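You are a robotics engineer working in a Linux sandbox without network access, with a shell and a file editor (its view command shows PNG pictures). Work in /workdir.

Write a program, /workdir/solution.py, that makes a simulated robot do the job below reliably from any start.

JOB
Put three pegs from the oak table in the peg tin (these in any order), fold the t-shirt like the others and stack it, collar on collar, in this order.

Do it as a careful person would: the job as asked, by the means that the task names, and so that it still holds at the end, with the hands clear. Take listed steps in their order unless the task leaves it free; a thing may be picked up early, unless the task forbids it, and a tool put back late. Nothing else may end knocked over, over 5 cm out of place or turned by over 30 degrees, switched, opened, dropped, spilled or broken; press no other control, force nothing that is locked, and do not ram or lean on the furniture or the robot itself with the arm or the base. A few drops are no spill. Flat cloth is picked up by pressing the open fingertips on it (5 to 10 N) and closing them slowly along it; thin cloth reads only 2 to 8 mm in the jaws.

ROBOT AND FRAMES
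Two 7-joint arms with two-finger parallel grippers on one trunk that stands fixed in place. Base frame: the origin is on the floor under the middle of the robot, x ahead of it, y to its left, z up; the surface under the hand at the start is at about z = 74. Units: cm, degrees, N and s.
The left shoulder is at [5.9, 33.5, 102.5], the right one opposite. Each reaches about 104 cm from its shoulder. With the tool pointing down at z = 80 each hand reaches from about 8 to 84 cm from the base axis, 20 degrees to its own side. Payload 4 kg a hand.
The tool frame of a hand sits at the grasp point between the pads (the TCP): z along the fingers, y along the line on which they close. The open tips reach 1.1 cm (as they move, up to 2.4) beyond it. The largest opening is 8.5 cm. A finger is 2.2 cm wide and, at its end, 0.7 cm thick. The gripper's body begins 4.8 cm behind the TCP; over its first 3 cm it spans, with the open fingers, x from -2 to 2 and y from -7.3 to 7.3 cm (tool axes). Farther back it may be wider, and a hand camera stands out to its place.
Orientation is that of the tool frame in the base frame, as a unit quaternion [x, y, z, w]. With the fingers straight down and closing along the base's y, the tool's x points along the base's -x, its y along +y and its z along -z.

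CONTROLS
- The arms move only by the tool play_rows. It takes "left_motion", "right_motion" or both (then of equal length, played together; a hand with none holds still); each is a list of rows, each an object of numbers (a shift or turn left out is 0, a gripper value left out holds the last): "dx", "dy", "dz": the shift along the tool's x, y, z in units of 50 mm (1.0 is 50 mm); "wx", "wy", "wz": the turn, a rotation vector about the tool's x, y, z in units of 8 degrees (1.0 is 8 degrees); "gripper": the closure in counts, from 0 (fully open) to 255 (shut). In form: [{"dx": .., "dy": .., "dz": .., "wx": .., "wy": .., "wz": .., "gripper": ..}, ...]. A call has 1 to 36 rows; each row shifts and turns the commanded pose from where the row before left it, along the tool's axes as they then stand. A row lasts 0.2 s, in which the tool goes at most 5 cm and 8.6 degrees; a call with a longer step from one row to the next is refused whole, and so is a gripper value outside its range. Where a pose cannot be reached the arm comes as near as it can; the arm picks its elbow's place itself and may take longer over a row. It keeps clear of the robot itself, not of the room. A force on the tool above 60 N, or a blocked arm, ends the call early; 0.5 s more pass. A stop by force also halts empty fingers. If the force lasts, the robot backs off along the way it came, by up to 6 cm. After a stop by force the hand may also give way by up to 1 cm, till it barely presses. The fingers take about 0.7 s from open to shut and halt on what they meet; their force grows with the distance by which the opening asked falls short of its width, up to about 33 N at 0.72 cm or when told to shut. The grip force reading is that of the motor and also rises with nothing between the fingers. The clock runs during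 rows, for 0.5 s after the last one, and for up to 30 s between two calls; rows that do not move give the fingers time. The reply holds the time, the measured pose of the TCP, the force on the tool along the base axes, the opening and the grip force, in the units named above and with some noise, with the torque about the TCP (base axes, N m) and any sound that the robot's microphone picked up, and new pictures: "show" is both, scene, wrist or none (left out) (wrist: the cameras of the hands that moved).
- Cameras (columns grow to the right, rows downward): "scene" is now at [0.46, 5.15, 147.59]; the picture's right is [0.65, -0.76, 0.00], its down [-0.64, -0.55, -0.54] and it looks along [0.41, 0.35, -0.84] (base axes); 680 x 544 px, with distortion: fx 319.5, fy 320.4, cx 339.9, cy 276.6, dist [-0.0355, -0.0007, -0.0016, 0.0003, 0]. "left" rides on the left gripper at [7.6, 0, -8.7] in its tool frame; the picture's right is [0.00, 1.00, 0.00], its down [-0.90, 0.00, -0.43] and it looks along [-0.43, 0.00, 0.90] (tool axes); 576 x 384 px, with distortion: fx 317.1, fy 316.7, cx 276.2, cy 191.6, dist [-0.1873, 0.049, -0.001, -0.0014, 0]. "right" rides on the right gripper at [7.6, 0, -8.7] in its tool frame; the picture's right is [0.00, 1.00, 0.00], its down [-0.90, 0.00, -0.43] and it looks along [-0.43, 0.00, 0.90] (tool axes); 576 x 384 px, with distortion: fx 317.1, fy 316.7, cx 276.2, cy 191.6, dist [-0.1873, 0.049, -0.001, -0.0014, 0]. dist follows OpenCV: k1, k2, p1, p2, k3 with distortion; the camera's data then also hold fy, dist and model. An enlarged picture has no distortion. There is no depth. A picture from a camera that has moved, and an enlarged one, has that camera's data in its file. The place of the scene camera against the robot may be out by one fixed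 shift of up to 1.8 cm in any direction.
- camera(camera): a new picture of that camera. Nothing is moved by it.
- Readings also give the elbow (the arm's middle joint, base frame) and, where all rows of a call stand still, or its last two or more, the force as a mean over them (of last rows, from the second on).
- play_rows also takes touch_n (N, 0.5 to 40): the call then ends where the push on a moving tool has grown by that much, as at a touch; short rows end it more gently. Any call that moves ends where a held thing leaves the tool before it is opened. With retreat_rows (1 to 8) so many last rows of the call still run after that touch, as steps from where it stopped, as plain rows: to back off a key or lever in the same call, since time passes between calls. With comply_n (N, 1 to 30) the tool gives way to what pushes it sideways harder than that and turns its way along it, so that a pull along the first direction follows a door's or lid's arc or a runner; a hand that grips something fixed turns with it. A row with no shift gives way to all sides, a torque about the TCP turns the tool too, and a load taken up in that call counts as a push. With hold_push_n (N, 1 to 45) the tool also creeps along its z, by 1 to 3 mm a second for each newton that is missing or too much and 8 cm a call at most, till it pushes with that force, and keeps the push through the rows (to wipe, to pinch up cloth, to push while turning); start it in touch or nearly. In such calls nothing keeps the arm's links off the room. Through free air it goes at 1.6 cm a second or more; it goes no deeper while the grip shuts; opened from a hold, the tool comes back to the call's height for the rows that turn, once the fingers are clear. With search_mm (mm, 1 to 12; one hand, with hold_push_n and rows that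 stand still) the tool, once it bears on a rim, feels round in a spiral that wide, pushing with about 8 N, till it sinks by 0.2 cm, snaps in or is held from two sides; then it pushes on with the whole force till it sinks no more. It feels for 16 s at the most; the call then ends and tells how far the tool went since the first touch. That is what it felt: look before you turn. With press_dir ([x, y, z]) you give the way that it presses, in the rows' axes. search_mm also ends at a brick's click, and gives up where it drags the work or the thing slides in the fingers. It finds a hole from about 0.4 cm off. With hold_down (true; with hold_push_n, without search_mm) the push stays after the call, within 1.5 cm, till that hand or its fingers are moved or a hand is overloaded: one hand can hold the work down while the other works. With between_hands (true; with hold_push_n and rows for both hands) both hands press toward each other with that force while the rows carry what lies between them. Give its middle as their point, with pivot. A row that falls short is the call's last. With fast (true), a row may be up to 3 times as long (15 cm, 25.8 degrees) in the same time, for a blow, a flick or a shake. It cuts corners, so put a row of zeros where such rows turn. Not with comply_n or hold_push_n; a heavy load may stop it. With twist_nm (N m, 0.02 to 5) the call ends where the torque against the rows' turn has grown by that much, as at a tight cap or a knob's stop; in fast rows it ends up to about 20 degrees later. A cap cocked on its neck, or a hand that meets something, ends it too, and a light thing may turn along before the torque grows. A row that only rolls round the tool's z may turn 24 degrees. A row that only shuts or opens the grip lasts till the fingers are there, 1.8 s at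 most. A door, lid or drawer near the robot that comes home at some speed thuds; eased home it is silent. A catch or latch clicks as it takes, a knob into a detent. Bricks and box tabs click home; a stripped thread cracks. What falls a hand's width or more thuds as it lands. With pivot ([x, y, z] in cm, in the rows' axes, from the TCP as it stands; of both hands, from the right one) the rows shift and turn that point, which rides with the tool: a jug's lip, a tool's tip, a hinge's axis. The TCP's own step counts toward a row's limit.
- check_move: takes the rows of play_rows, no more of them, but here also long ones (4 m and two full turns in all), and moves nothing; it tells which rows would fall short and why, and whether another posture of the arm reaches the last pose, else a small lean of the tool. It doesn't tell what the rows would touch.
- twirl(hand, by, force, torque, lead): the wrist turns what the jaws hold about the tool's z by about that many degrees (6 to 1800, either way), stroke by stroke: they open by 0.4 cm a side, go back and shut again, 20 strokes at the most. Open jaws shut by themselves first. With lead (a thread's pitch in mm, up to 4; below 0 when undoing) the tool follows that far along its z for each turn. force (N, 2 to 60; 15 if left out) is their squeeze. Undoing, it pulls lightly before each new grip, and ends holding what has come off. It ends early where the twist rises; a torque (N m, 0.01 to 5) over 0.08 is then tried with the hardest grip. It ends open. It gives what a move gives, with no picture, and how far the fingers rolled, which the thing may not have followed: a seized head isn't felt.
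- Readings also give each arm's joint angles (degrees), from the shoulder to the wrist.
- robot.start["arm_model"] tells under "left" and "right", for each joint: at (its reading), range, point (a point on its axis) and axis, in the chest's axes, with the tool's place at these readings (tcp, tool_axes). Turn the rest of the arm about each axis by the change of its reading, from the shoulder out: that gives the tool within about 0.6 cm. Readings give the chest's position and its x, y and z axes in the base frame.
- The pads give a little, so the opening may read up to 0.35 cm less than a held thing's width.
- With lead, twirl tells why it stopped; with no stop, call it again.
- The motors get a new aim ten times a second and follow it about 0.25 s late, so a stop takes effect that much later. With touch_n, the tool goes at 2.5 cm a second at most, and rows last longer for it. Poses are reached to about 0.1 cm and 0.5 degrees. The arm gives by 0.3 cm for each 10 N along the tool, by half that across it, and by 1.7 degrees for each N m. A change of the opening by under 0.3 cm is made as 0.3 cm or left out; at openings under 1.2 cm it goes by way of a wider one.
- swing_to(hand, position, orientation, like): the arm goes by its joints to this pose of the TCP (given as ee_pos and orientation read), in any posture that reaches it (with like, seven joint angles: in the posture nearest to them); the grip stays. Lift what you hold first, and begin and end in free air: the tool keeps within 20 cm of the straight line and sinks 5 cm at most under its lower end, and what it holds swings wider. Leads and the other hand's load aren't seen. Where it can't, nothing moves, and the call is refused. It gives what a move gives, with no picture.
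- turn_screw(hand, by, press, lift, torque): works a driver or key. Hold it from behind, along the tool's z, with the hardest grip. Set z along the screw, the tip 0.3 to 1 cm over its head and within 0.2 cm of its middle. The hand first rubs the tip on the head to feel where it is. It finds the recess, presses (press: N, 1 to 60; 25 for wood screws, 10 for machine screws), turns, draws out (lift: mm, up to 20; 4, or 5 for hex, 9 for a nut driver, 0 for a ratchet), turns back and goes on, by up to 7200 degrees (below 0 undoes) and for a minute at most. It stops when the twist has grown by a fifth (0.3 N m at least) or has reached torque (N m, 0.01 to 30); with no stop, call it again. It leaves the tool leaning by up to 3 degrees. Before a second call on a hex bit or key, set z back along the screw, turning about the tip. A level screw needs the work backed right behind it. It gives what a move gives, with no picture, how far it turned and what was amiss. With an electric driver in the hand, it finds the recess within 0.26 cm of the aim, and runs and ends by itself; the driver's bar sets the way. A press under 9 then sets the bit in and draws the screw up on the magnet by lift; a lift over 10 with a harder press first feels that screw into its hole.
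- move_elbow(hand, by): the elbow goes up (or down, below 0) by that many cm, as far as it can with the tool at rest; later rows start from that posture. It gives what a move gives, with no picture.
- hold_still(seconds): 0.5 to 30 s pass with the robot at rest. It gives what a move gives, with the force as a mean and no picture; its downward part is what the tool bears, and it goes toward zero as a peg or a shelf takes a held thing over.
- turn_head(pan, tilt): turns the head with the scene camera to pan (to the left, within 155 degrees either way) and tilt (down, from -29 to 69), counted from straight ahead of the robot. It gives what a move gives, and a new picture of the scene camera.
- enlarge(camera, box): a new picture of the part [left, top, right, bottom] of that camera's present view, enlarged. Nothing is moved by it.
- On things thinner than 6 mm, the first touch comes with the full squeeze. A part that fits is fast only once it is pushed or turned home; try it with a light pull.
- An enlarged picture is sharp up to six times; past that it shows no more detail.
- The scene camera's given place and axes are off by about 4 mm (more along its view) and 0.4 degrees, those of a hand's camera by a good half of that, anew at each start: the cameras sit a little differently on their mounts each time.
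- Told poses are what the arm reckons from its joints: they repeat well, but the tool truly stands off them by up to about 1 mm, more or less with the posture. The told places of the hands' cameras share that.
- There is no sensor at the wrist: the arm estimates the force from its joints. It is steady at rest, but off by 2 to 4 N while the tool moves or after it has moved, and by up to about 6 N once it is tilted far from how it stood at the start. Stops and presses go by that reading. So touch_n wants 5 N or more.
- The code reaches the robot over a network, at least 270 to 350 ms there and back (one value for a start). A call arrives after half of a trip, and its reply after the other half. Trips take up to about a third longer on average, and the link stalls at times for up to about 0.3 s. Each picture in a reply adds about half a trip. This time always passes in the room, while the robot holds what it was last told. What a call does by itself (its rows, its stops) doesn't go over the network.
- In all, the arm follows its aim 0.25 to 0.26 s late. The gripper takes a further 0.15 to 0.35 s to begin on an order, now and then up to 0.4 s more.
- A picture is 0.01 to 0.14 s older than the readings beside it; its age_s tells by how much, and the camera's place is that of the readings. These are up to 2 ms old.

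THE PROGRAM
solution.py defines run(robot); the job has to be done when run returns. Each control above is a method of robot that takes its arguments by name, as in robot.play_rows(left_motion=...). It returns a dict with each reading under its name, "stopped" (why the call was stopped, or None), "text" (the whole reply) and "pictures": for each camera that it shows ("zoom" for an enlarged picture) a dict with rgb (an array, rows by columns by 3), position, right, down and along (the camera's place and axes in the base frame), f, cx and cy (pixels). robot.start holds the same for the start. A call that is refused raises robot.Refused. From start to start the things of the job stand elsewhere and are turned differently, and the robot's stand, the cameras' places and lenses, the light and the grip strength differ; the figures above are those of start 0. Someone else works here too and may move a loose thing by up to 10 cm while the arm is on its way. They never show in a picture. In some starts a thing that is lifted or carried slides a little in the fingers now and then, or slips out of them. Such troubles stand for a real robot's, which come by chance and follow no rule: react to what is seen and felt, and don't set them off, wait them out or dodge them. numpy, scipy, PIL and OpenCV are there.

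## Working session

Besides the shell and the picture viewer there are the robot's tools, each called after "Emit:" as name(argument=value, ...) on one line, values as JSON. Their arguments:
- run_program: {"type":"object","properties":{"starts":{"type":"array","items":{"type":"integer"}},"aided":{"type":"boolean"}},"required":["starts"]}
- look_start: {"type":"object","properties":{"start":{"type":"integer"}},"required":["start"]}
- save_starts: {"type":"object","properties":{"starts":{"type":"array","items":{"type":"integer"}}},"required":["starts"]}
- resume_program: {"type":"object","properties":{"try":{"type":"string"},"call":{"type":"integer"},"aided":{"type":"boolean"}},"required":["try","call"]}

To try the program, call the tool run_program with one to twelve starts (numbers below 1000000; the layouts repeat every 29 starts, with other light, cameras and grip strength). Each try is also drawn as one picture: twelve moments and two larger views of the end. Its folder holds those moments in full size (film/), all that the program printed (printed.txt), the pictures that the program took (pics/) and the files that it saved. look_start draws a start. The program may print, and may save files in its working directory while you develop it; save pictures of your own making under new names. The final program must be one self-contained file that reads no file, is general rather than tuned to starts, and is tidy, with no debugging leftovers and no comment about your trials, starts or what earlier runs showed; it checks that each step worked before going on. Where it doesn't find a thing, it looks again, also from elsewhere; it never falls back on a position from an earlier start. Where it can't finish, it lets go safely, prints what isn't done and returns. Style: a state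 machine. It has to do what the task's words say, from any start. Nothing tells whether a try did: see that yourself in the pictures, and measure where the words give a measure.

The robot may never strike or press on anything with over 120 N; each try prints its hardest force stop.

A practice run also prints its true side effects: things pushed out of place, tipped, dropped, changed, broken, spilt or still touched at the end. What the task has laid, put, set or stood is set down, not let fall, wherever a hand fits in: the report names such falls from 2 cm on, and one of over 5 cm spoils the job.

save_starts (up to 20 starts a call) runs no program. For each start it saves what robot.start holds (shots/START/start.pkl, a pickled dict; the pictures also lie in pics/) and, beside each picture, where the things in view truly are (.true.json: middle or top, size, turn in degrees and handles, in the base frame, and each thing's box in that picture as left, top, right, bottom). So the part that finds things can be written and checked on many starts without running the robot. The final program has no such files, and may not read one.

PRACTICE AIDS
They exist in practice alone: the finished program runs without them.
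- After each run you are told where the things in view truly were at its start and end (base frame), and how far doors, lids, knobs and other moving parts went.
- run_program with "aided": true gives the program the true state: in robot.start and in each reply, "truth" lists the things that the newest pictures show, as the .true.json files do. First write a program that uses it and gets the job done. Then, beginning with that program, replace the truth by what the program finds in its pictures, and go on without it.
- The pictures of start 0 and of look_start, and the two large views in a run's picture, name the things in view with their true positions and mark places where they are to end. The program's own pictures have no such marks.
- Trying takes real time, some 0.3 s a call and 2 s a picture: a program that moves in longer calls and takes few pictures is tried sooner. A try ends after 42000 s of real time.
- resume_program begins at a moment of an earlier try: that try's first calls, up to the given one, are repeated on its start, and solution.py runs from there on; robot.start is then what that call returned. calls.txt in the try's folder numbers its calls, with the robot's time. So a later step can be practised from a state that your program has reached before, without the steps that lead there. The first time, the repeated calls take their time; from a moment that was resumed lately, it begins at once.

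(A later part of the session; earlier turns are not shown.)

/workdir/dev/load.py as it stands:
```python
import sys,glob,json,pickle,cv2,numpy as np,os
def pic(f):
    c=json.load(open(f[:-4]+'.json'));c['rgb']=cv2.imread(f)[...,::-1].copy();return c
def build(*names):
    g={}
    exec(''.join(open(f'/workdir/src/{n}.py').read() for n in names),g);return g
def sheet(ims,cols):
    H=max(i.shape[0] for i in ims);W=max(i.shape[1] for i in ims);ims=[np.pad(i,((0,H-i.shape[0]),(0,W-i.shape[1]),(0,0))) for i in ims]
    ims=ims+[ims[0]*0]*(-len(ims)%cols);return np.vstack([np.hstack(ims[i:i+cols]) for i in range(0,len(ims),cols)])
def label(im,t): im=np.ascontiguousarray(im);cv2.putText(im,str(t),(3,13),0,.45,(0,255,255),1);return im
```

Emit:
run_program(starts=[0,1,9,13,18,22], aided=true)

```text
start 0: the program ran to its end; ended at 441 s after 167 calls; force stops 0; side effects: dolly peg was dropped, not set down; dolly peg was dropped, not set down; peg was let fall 5 cm into its place; peg was let fall 6 cm into its place; picture: runs/025_start0/film.png
truly, at the start (base frame, cm): peg middle [63.9, 52.8, 74.8], turned -8.0 degrees; dolly tin top [30.6, 2.0, 74.4], turned -85.0 degrees; peg middle [39.4, 29.0, 74.8], turned 79.0 degrees; peg middle [30.6, 27.2, 74.8], turned 119.0 degrees; white t-shirt middle [50.5, 38.8, 77.3], its own corners (two of the hem, then the upper outer ends) [[47.5, 39.7, 77.3], [50.2, 35.4, 74.1], [53.0, 44.8, 74.1], [55.0, 27.5, 74.1]], the middle of its top edge [55.6, 36.7, 74.1], 18% lying open; peg tin middle [30.6, 2.0, 76.2], turned -85.0 degrees; folded white t-shirt middle [53.3, 4.1, 77.1], turned -91.0 degrees; folded white t-shirt middle [54.2, 4.3, 75.0], turned -94.0 degrees
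truly, at the end (base frame, cm): peg middle [27.8, -2.1, 75.2], turned -118.0 degrees; dolly tin top [28.7, -2.0, 74.4], turned -117.0 degrees; peg middle [31.7, -4.0, 75.2], turned 65.0 degrees; peg middle [29.9, -3.0, 75.2], turned -117.0 degrees; white t-shirt middle [50.5, 38.8, 77.3], its own corners (two of the hem, then the upper outer ends) [[47.5, 39.7, 77.3], [50.2, 35.4, 74.1], [53.0, 44.8, 74.1], [55.0, 27.5, 74.1]], the middle of its top edge [55.6, 36.7, 74.1], 18% lying open
move_peg: DROP in [-0.2 -2.5] -7 with 0 in
  take [0.5 2.3] 1 0.4
check_tin: the jaws missed the peg
  take [0.5 1.5] 0 0.4
  taken
move_peg: DROP in [-0.8 -0.2] -9 with 1 in
  take [0.5 2. ] 0 0.4
  taken
move_peg: DROP end [-8.2 -2.1] -11 with 2 in
move_peg: the jaws missed the peg
pegs 3 tries 7

start 1: the program ran to its end; ended at 363 s after 148 calls; force stops 0; side effects: dolly peg was dropped, not set down; peg was let fall 8 cm into its place; picture: runs/025_start1/film.png
truly, at the start (base frame, cm): peg middle [41.2, 20.7, 74.8], turned 158.0 degrees; dolly tin top [40.9, -53.2, 74.4], turned 109.0 degrees; peg middle [36.6, -6.3, 74.8], turned 41.0 degrees; peg middle [77.8, -23.9, 74.8], turned 144.0 degrees; white t-shirt middle [60.1, -0.7, 77.3], its own corners (two of the hem, then the upper outer ends) [[57.3, 0.7, 77.3], [59.2, -4.0, 74.1], [63.6, 4.8, 74.1], [62.5, -12.6, 74.1]], the middle of its top edge [64.8, -3.7, 74.1], 18% lying open; peg tin middle [40.9, -53.2, 76.2], turned 109.0 degrees; folded white t-shirt middle [64.3, -52.7, 77.1], turned -87.0 degrees; folded white t-shirt middle [65.4, -52.1, 75.0], turned -89.0 degrees
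truly, at the end (base frame, cm): peg middle [40.3, -54.7, 75.2], turned -73.0 degrees; dolly tin top [41.1, -53.1, 74.4], turned 109.0 degrees; peg middle [38.2, -53.5, 75.2], turned 107.0 degrees; peg middle [43.3, -52.6, 75.2], turned -70.0 degrees; white t-shirt middle [60.1, -0.7, 77.3], its own corners (two of the hem, then the upper outer ends) [[57.3, 0.7, 77.3], [59.2, -4.0, 74.1], [63.6, 4.8, 74.1], [62.5, -12.6, 74.1]], the middle of its top edge [64.8, -3.7, 74.1], 18% lying open; peg tin middle [41.1, -53.1, 76.2], turned 109.0 degrees
move_peg: DROP in [0.3 2. ] 23 with 0 in
  take [-0.5  1.5] 21 0.4
  taken
move_peg: DROP side [-1.6  2.9] -41 with 1 in
  take [-2.   1.8] -29 0.4
check_tin: a finger came down on something
  take [-2.   1.7] -28 0.4
check_tin: a finger came down on something
  take [-1.5  1.3] -28 0.4
  taken
move_peg: DROP in [ 1.  -0.9] 5 with 2 in
  take [ 1.  -0.5] 2 0.4
check_tin: the jaws missed the peg
pegs 3 tries 5

start 9: the program ran to its end; ended at 374 s after 145 calls; force stops 0; side effects: dolly peg was dropped, not set down; peg was let fall 5 cm into its place; picture: runs/025_start9/film.png
truly, at the start (base frame, cm): peg middle [39.5, -18.8, 74.8], turned -175.0 degrees; dolly tin top [65.4, -25.3, 74.4], turned 167.0 degrees; peg middle [27.5, -23.4, 74.8], turned -39.0 degrees; peg middle [61.8, 20.3, 74.8], turned -114.0 degrees; white t-shirt middle [54.2, 0.9, 77.3], its own corners (two of the hem, then the upper outer ends) [[51.1, 1.6, 77.3], [54.1, -2.6, 74.1], [56.2, 7.1, 74.1], [59.5, -10.1, 74.1]], the middle of its top edge [59.4, -0.8, 74.1], 18% lying open; peg tin middle [65.4, -25.3, 76.2], turned 167.0 degrees; folded white t-shirt middle [58.7, -46.0, 77.1], turned -94.0 degrees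; folded white t-shirt middle [59.6, -46.1, 75.0], turned -97.0 degrees
truly, at the end (base frame, cm): peg middle [64.7, -26.7, 75.2], turned 165.0 degrees; dolly tin top [65.3, -24.9, 74.4], turned 165.0 degrees; peg middle [64.2, -26.2, 76.8], turned 164.0 degrees; peg middle [65.1, -22.4, 75.2], turned 163.0 degrees; white t-shirt middle [54.2, 0.9, 77.3], its own corners (two of the hem, then the upper outer ends) [[51.1, 1.6, 77.3], [54.1, -2.6, 74.1], [56.2, 7.1, 74.1], [59.5, -10.1, 74.1]], the middle of its top edge [59.4, -0.8, 74.1], 18% lying open
move_peg: DROP in [1.5 0.7] 2 with 0 in
  take [ 2.5 -1.3] 33 0.4
  taken
move_peg: DROP in [ 0.1 -1.9] -6 with 1 in
  take [ 0.  -2.5] -7 0.4
check_tin: a finger came down on something
  take [-1.  -2.3] -6 0.4
check_tin: a finger came down on something
  take [-1. -2.] -8 0.4
check_tin: a finger came down on something
  take [-1.5 -2.2] -8 0.4
check_tin: a finger came down on something
move_peg: DROP end [10.5  0.6] -16 with 2 in
pegs 3 tries 5

start 13: the program ran to its end; ended at 420 s after 151 calls; force stops 0; side effects: dolly peg was dropped, not set down; dolly peg was dropped, not set down; peg was let fall 8 cm into its place; peg was let fall 4 cm into its place; peg was let fall 8 cm into its place; picture: runs/025_start13/film.png
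truly, at the start (base frame, cm): peg middle [35.4, 15.8, 74.8], turned 100.0 degrees; dolly tin top [34.1, -14.4, 74.4], turned -60.0 degrees; peg middle [53.0, 28.4, 74.8], turned -128.0 degrees; peg middle [53.1, -9.4, 74.8], turned -173.0 degrees; white t-shirt middle [52.2, 11.6, 77.3], its own corners (two of the hem, then the upper outer ends) [[49.2, 12.5, 77.3], [51.9, 8.2, 74.1], [54.6, 17.7, 74.1], [56.9, 0.4, 74.1]], the middle of its top edge [57.4, 9.6, 74.1], 18% lying open; peg tin middle [34.1, -14.4, 76.2], turned -60.0 degrees; folded white t-shirt middle [56.8, -31.2, 77.1], turned -87.0 degrees; folded white t-shirt middle [57.9, -30.6, 75.0], turned -89.0 degrees
truly, at the end (base frame, cm): peg middle [35.3, -13.2, 75.2], turned -74.0 degrees; dolly tin top [34.3, -14.4, 74.4], turned -61.0 degrees; peg middle [39.4, -17.5, 78.5], turned 141.0 degrees; peg middle [42.5, -14.2, 74.8], turned 108.0 degrees; white t-shirt middle [52.2, 11.6, 77.3], its own corners (two of the hem, then the upper outer ends) [[49.2, 12.5, 77.3], [51.9, 8.2, 74.1], [54.6, 17.7, 74.1], [56.9, 0.4, 74.1]], the middle of its top edge [57.4, 9.6, 74.1], 18% lying open
move_peg: DROP in [-0.5 -1.6] -14 with 0 in
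  take [ 0.5 -1.5] -15 0.4
check_tin: a finger came down on something
  take [ 0.5 -1.8] -14 0.4
check_tin: a finger came down on something
  take [ 0.5 -1.5] -13 0.4
check_tin: a finger came down on something
  take [ 0.5 -1.5] -14 0.4
check_tin: a finger came down on something
  take [ 0.5 -1.2] -14 0.4
check_tin: a finger came down on something
move_peg: DROP end [-6.1 -2.3] 13 with 1 in
move_peg: DROP side [ 1.1 -7.4] -45 with 2 in
pegs 2 tries 3
Not done: only 2 of the three pegs are in the tin.

start 18: the program ran to its end; ended at 445 s after 167 calls; force stops 0; side effects: dolly peg was dropped, not set down; peg was let fall 4 cm into its place; peg was let fall 6 cm into its place; picture: runs/025_start18/film.png
truly, at the start (base frame, cm): peg middle [75.1, 17.8, 74.8], turned 36.0 degrees; dolly tin top [74.8, 41.7, 74.4], turned 57.0 degrees; peg middle [86.8, -8.1, 74.8], turned -170.0 degrees; peg middle [55.6, -21.2, 74.8], turned -130.0 degrees; white t-shirt middle [64.3, -6.8, 77.3], its own corners (two of the hem, then the upper outer ends) [[67.2, -8.1, 77.3], [65.0, -3.4, 74.1], [61.1, -12.5, 74.1], [61.2, 5.0, 74.1]], the middle of its top edge [59.4, -4.1, 74.1], 18% lying open; folded white t-shirt middle [47.7, 35.6, 77.1], turned 115.0 degrees; folded white t-shirt middle [47.0, 34.7, 75.0], turned 112.0 degrees
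truly, at the end (base frame, cm): peg middle [74.4, 37.3, 77.4], turned -119.0 degrees; dolly tin top [73.7, 42.2, 74.4], turned 54.0 degrees; peg middle [75.6, 44.7, 77.2], turned 34.0 degrees; peg middle [74.6, 41.9, 75.2], turned 35.0 degrees; white t-shirt middle [64.3, -6.8, 77.3], its own corners (two of the hem, then the upper outer ends) [[67.2, -8.1, 77.3], [65.0, -3.4, 74.1], [61.1, -12.5, 74.1], [61.2, 5.0, 74.1]], the middle of its top edge [59.4, -4.1, 74.1], 18% lying open
move_peg: stopped in row 7 (right hand): the held thing left the tool; the commanded pose is now the measured one
move_peg: stopped in row 17 (left hand): the held thing left the tool; the commanded pose is now the measured one
move_peg: DROP side [ 1.3 -4.1] 60 with 0 in
  take [-2.  2.] 13 0.4
check_tin: a finger came down on something
  take [-2.  2.] 13 0.4
check_tin: a finger came down on something
  take [-2.  2.] 13 0.4
check_tin: a finger came down on something
  take [-2.   1.7] 13 0.4
check_tin: a finger came down on something
  take [-2.   1.8] 14 0.4
  taken
move_peg: DROP end [-6.1 -2.3] -11 with 1 in
move_peg: DROP end [ 5.7 -0.3] -5 with 2 in
pegs 3 tries 7

start 22: the program ran to its end; ended at 2781 s after 967 calls; force stops 0; side effects: peg was let fall 4 cm into its place; picture: runs/025_start22/film.png
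truly, at the start (base frame, cm): peg middle [74.2, 40.0, 74.8], turned 150.0 degrees; dolly tin top [49.7, 0.3, 74.4], turned 14.0 degrees; peg middle [42.6, 17.0, 74.8], turned -120.0 degrees; peg middle [73.9, 0.4, 74.8], turned 34.0 degrees; white t-shirt middle [65.1, 23.2, 77.3], its own corners (two of the hem, then the upper outer ends) [[62.0, 22.8, 77.3], [66.2, 19.9, 74.1], [65.0, 29.7, 74.1], [73.8, 14.7, 74.1]], the middle of its top edge [70.6, 23.4, 74.1], 18% lying open; peg tin middle [49.7, 0.3, 76.2], turned 14.0 degrees; folded white t-shirt middle [63.8, -27.1, 77.1], turned -93.0 degrees; folded white t-shirt middle [64.7, -27.1, 75.0], turned -96.0 degrees
truly, at the end (base frame, cm): peg middle [56.9, -5.4, 75.2], turned -165.0 degrees; dolly tin top [56.5, -3.1, 74.4], turned 13.0 degrees; peg middle [55.8, -1.4, 75.2], turned -167.0 degrees; peg middle [65.8, -5.7, 74.8], turned 88.0 degrees; white t-shirt middle [65.1, 23.2, 77.3], its own corners (two of the hem, then the upper outer ends) [[62.0, 22.8, 77.3], [66.2, 19.9, 74.1], [65.0, 29.7, 74.1], [73.8, 14.7, 74.1]], the middle of its top edge [70.6, 23.4, 74.1], 18% lying open
move_peg: DROP in [0.5 0.1] -7 with 0 in
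  take [ 1.  -1.5] 15 0.4
  taken
move_peg: DROP side [-1.8  7.7] 45 with 1 in
move_peg: DROP end [ 8.  -2.1] 10 with 2 in
move_peg: the hand's camera shows no peg there
move_peg: the hand's camera shows no peg there
move_peg: the hand's camera shows no peg there
move_peg: the hand's camera shows no peg there
move_peg: a finger came down on something
move_peg: the hand's camera shows no peg there
move_peg: the hand's camera shows no peg there
move_peg: the jaws missed the peg
move_peg: a finger came down on something
move_peg: the hand's camera shows no peg there
move_peg: the hand's camera shows no peg there
move_peg: the hand's camera shows no peg there
move_peg: the hand's camera shows no peg there
move_peg: the hand's camera shows no peg there
move_peg: the hand's camera shows no peg there
move_peg: the hand's camera shows no peg there
move_peg: the hand's camera shows no peg there
move_peg: the hand's camera shows no peg there
move_peg: the hand's camera shows no peg there
move_peg: the hand's camera shows no peg there
move_peg: the hand's camera shows no peg there
move_peg: the hand's camera shows no peg there
move_peg: the hand's camera shows no peg there
move_peg: the hand's camera shows no peg there
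move_peg: the hand's camera shows no peg there
move_peg: the hand's camera shows no peg there
move_peg: the hand's camera shows no peg there
move_peg: the hand's camera shows no peg there
move_peg: the hand's camera shows no peg there
move_peg: the hand's camera shows no peg there
move_peg: the hand's camera shows no peg there
move_peg: the hand's camera shows no peg there
move_peg: the hand's camera shows no peg there
move_peg: the hand's camera shows no peg there
move_peg: the hand's camera shows no peg there
move_peg: the hand's camera shows no peg there
move_peg: the hand's camera shows no peg there
move_peg: the hand's camera shows no peg there
move_peg: the hand's camera shows no peg there
move_peg: the hand's camera shows no peg there
move_peg: the hand's camera shows no peg there
move_peg: the hand's camera shows no peg there
Not done: only 2 of the three pegs are in the tin.
Not done: the t-shirt is not folded neatly on the pile.
```

```bash
cd /workdir && for s in 0 1 9 13 18 22; do echo "== $s"; grep -E "touch_n" -A1 runs/025_start$s/log.txt | grep -vE "^--" | awk '/touch_n/{sub(/ \[.touch_n.\] t=[0-9.]* real=[0-9]*/,""); print substr($0,1,110)}' | head -14; done; python3 - <<'EOF'
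import sys; sys.path.insert(0,'dev')
from load import *
ims=[]
for s,n in ((0,8),(22,0),(13,4),(18,4)):
    F=[f for f in sorted(glob.glob(f'runs/025_start{s}/pics/*.png')) if f.endswith(('left.png','right.png'))]
    F=F[-n:] if n else F[16:24]
    ims+=[label(cv2.resize(cv2.imread(f),(480,320)),f'{s} '+os.path.basename(f)) for f in F]
cv2.imwrite('tmp/a.png',sheet(ims,4))
EOF
```

```text
== 0
#15 play_rows3 l:[39.3, 29.3, 74.4] ln5 j3=-22 F[0.4, 1.1, 1.8] o4.99 
#30 play_rows5 l:[28.7, 2.5, 76.0] ln5 j3=-39 F[2.1, 0.5, 2.5] o3.65 stopped in row 5 (left hand): the force o
#40 play_rows5 l:[29.2, 2.5, 74.7] ln5 j3=-40 F[-0.3, 0.1, 0.8] o3.58 
#44 play_rows9 l:[32.0, -14.9, 75.6] ln5 j3=-17 F[-0.1, 1.2, -0.6] o1.6 stopped in row 8 (left hand): the forc
#58 play_rows3 r:[30.8, 27.3, 74.5] ln10 j3=-43 F[-1.4, -0.7, 0.6] o4.96 
#63 play_rows9 r:[32.6, 1.9, 74.9] ln10 j3=-33 F[-0.8, 0.3, -0.5] o1.6 stopped in row 9 (right hand): the forc
#72 play_rows3 l:[63.9, 53.3, 74.3] ln0 j3=-4 F[0.7, 0.4, 0.2] o5.06 
#87 play_rows5 l:[29.0, 2.2, 75.7] ln5 j3=-38 F[-0.6, 0.1, -0.8] o3.58 stopped in row 5 (left hand): the force
#91 play_rows9 l:[37.0, 20.0, 75.3] ln5 j3=-25 F[1.8, -2.2, -0.2] o1.6 stopped in row 8 (left hand): the force
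#105 play_rows3 l:[36.8, 20.4, 74.4] ln5 j3=-20 F[0.2, 0.7, -0.6] o4.99 
#110 play_rows9 l:[28.7, 1.6, 74.8] ln5 j3=-33 F[1.8, -0.3, 1.4] o1.6 stopped in row 9 (left hand): the force 
#119 play_rows3 l:[31.8, -14.8, 74.4] ln5 j3=-22 F[-0.3, -0.2, -0.2] o4.96 
#138 play_rows4 r:[38.1, -5.9, 74.4] ln0 j3=-24 F[-1.4, 0.4, 2.3] o5.6 stopped in row 4 (right hand): the forc
#152 play_rows3 l:[37.5, -6.5, 74.2] ln0 j3=-36 F[1.3, -1.8, 1.2] o4.99 
== 1
#15 play_rows3 r:[41.2, 20.7, 74.4] ln5 j3=-45 F[-2.3, 0.0, -0.9] o4.99 
#29 play_rows5 r:[42.1, -52.2, 74.8] ln0 j3=-4 F[-2.5, -0.6, 0.8] o3.59 
#33 play_rows9 r:[47.0, -35.0, 74.4] ln0 j3=-14 F[-2.0, 0.8, 0.8] o1.61 stopped in row 9 (right hand): the for
#47 play_rows3 r:[77.9, -23.8, 74.5] ln10 j3=-1 F[-1.4, 0.1, 0.0] o5.04 
#52 play_rows9 r:[39.1, -53.8, 74.9] ln10 j3=13 F[-2.0, 0.5, -1.8] o1.61 stopped in row 9 (right hand): the fo
#62 play_rows3 r:[36.5, -6.0, 74.3] ln0 j3=-24 F[-1.7, -1.0, 0.1] o4.99 
#76 play_rows5 r:[42.0, -50.6, 77.8] ln0 j3=11 F[-1.5, -0.5, -0.2] o3.59 stopped in row 3 (right hand): the fo
#85 play_rows5 r:[42.0, -50.6, 77.8] ln0 j3=-3 F[-0.5, 0.7, 0.3] o3.56 stopped in row 3 (right hand): the forc
#93 play_rows5 r:[41.6, -51.2, 75.9] ln0 j3=4 F[-2.1, 0.9, 1.0] o3.64 stopped in row 5 (right hand): the force
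#97 play_rows9 r:[61.9, -30.0, 75.5] ln0 j3=-19 F[-0.2, -0.4, 1.0] o1.43 stopped in row 8 (right hand): the fo
#111 play_rows3 r:[61.6, -29.6, 74.3] ln0 j3=-17 F[-2.8, -0.9, -1.2] o5.04 
#116 play_rows9 r:[43.0, -52.6, 74.7] ln0 j3=-1 F[-0.7, -0.7, 1.2] o1.61 stopped in row 9 (right hand): the fo
#125 play_rows3 r:[47.2, -34.7, 74.4] ln0 j3=-9 F[-1.5, -0.9, 0.7] o5.04 
#139 play_rows5 r:[41.0, -54.2, 76.0] ln5 j3=3 F[-2.1, -0.9, 1.6] o3.64 stopped in row 5 (right hand): the for
== 9
#15 play_rows3 r:[61.3, 20.2, 74.5] ln20 j3=-35 F[0.0, -0.8, -0.6] o5.0 
#29 play_rows5 r:[67.1, -26.8, 74.9] ln10 j3=-19 F[-0.5, 0.7, -0.8] o3.65 
#33 play_rows9 r:[72.0, -10.0, 74.5] ln10 j3=-25 F[0.6, 1.5, -1.1] o1.6 stopped in row 9 (right hand): the for
#47 play_rows3 r:[72.1, -9.5, 74.5] ln10 j3=-24 F[-0.2, -0.9, 0.0] o5.0 
#52 play_rows9 r:[64.8, -27.0, 74.8] ln10 j3=-10 F[-0.7, -0.9, -1.1] o1.6 stopped in row 9 (right hand): the f
#61 play_rows3 r:[27.0, -23.3, 74.7] ln20 j3=-43 F[2.4, -0.8, -0.5] o5.04 
#76 play_rows5 r:[64.5, -27.5, 78.3] ln0 j3=-20 F[0.7, -0.9, 2.6] o3.69 stopped in row 3 (right hand): the for
#84 play_rows5 r:[63.6, -27.0, 77.8] ln0 j3=-22 F[-0.8, -0.6, 0.1] o3.55 stopped in row 3 (right hand): the fo
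#92 play_rows5 r:[63.8, -26.8, 77.8] ln0 j3=-23 F[-0.7, -1.8, 1.1] o3.55 stopped in row 3 (right hand): the fo
#100 play_rows5 r:[63.2, -27.0, 77.8] ln0 j3=-24 F[0.0, -0.2, 1.0] o3.59 stopped in row 3 (right hand): the fo
#112 play_rows3 r:[39.5, -18.6, 74.4] ln0 j3=-24 F[0.1, -0.2, -1.1] o5.0 
#130 play_rows3 r:[85.6, -22.8, 74.4] ln25 j3=-5 F[-0.4, -1.7, -0.1] o5.04 
#135 play_rows9 r:[65.8, -23.0, 75.3] ln25 j3=-0 F[0.0, -0.5, 0.1] o1.56 stopped in row 8 (right hand): the fo
== 13
#15 play_rows3 r:[53.4, -9.3, 74.3] ln0 j3=-22 F[0.0, 1.4, 0.4] o5.0 
#32 play_rows5 l:[35.4, -12.8, 77.8] ln0 j3=-40 F[1.6, 0.0, 1.8] o3.6 stopped in row 3 (left hand): the force 
#42 play_rows5 l:[35.6, -12.8, 77.8] ln0 j3=-38 F[0.8, -1.6, 1.8] o3.6 stopped in row 3 (left hand): the force
#52 play_rows5 l:[35.6, -13.0, 77.8] ln0 j3=-37 F[-0.1, -1.4, 2.0] o3.6 stopped in row 3 (left hand): the forc
#62 play_rows5 l:[35.5, -13.0, 77.8] ln0 j3=-35 F[1.8, -0.6, 0.6] o3.6 stopped in row 3 (left hand): the force
#72 play_rows5 l:[35.5, -13.0, 77.8] ln0 j3=-35 F[0.6, -2.0, 2.0] o3.6 stopped in row 3 (left hand): the force
#84 play_rows3 l:[53.7, 29.2, 74.4] ln0 j3=-9 F[1.9, -1.3, 1.9] o5.0 
#102 play_rows3 l:[35.3, 15.7, 74.4] ln5 j3=-31 F[1.6, -1.2, 2.0] o5.04 
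== 18
#15 play_rows3 r:[87.4, -7.6, 74.6] ln30 j3=-14 F[2.0, -2.1, -1.6] o5.0 
#29 play_rows3 l:[56.0, -21.1, 74.7] ln20 j3=-47 F[-0.6, 0.5, -0.2] o5.04 
#44 play_rows3 l:[42.0, -7.4, 74.7] ln15 j3=-12 F[-0.6, 1.0, -0.9] o5.04 
#58 play_rows5 l:[71.9, 41.2, 77.9] ln10 j3=7 F[-0.5, 0.8, 0.0] o3.6 stopped in row 4 (left hand): the force o
#66 play_rows5 l:[71.7, 41.1, 77.9] ln10 j3=11 F[-1.0, 0.4, 2.1] o3.64 stopped in row 4 (left hand): the force
#74 play_rows5 l:[71.6, 41.3, 77.9] ln10 j3=17 F[-1.2, 0.4, 0.6] o3.56 stopped in row 4 (left hand): the force
#82 play_rows5 l:[71.8, 41.2, 77.5] ln10 j3=21 F[-1.9, 2.2, -1.4] o3.64 stopped in row 4 (left hand): the forc
#90 play_rows5 l:[71.2, 41.4, 74.9] ln10 j3=23 F[-1.0, 1.7, -0.7] o3.64 
#94 play_rows9 l:[62.1, 20.0, 74.5] ln10 j3=3 F[-1.7, 1.0, 1.0] o1.59 stopped in row 9 (left hand): the force 
#109 play_rows3 l:[74.5, 17.5, 74.6] ln15 j3=-4 F[-1.4, 1.3, -1.1] o5.0 
#114 play_rows9 l:[75.0, 41.0, 75.0] ln15 j3=4 F[-1.1, 0.1, -0.4] o1.56 stopped in row 9 (left hand): the forc
#123 play_rows3 r:[85.8, -1.4, 74.5] ln35 j3=-4 F[1.9, -2.5, 0.2] o5.0 
#127 play_rows9 r:[72.0, 10.0, 74.8] ln35 j3=18 F[0.2, 0.2, 1.4] o1.59 stopped in row 9 (right hand): the forc
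#136 play_rows3 l:[71.7, 10.0, 74.5] ln10 j3=-9 F[-1.9, 1.4, 0.7] o5.04 
== 22
#15 play_rows3 l:[74.5, 40.5, 74.5] ln10 j3=-29 F[1.1, -0.5, 0.8] o5.0 
#31 play_rows5 r:[51.5, -0.7, 74.8] ln0 j3=-26 F[2.2, 0.6, 0.2] o3.59 
#35 play_rows9 r:[46.9, -15.0, 74.3] ln0 j3=-18 F[1.2, 0.4, 3.1] o1.6 stopped in row 9 (right hand): the force
#49 play_rows3 r:[47.0, -15.2, 74.3] ln0 j3=-15 F[0.2, -0.2, 0.7] o5.0 
#54 play_rows9 r:[50.5, -2.1, 74.7] ln0 j3=-19 F[0.9, 0.9, 0.9] o1.6 stopped in row 9 (right hand): the force 
#63 play_rows3 l:[42.5, 17.8, 74.2] ln0 j3=2 F[0.5, -1.3, 1.5] o5.04 
#82 play_rows3 r:[42.2, 12.0, 74.3] ln0 j3=-19 F[0.2, -0.9, 0.5] o5.04 
#87 play_rows9 r:[49.3, 1.6, 74.7] ln0 j3=-16 F[0.9, 0.7, 0.6] o1.6 stopped in row 9 (right hand): the force o
#96 play_rows3 r:[73.6, 0.1, 74.3] ln15 j3=-12 F[1.3, 2.1, 1.0] o5.0 
#167 play_rows4 r:[60.0, -3.8, 75.4] ln1 j3=-30 F[-0.2, 0.6, 4.9] o5.75 stopped in row 4 (right hand): the for
#211 play_rows4 r:[62.1, -4.8, 73.6] ln5 j3=-28 F[-1.3, 1.7, 6.9] o7.03 
#237 play_rows4 r:[64.2, -6.0, 75.3] ln6 j3=-23 F[0.7, -0.4, 7.0] o5.96 stopped in row 4 (right hand): the for
```

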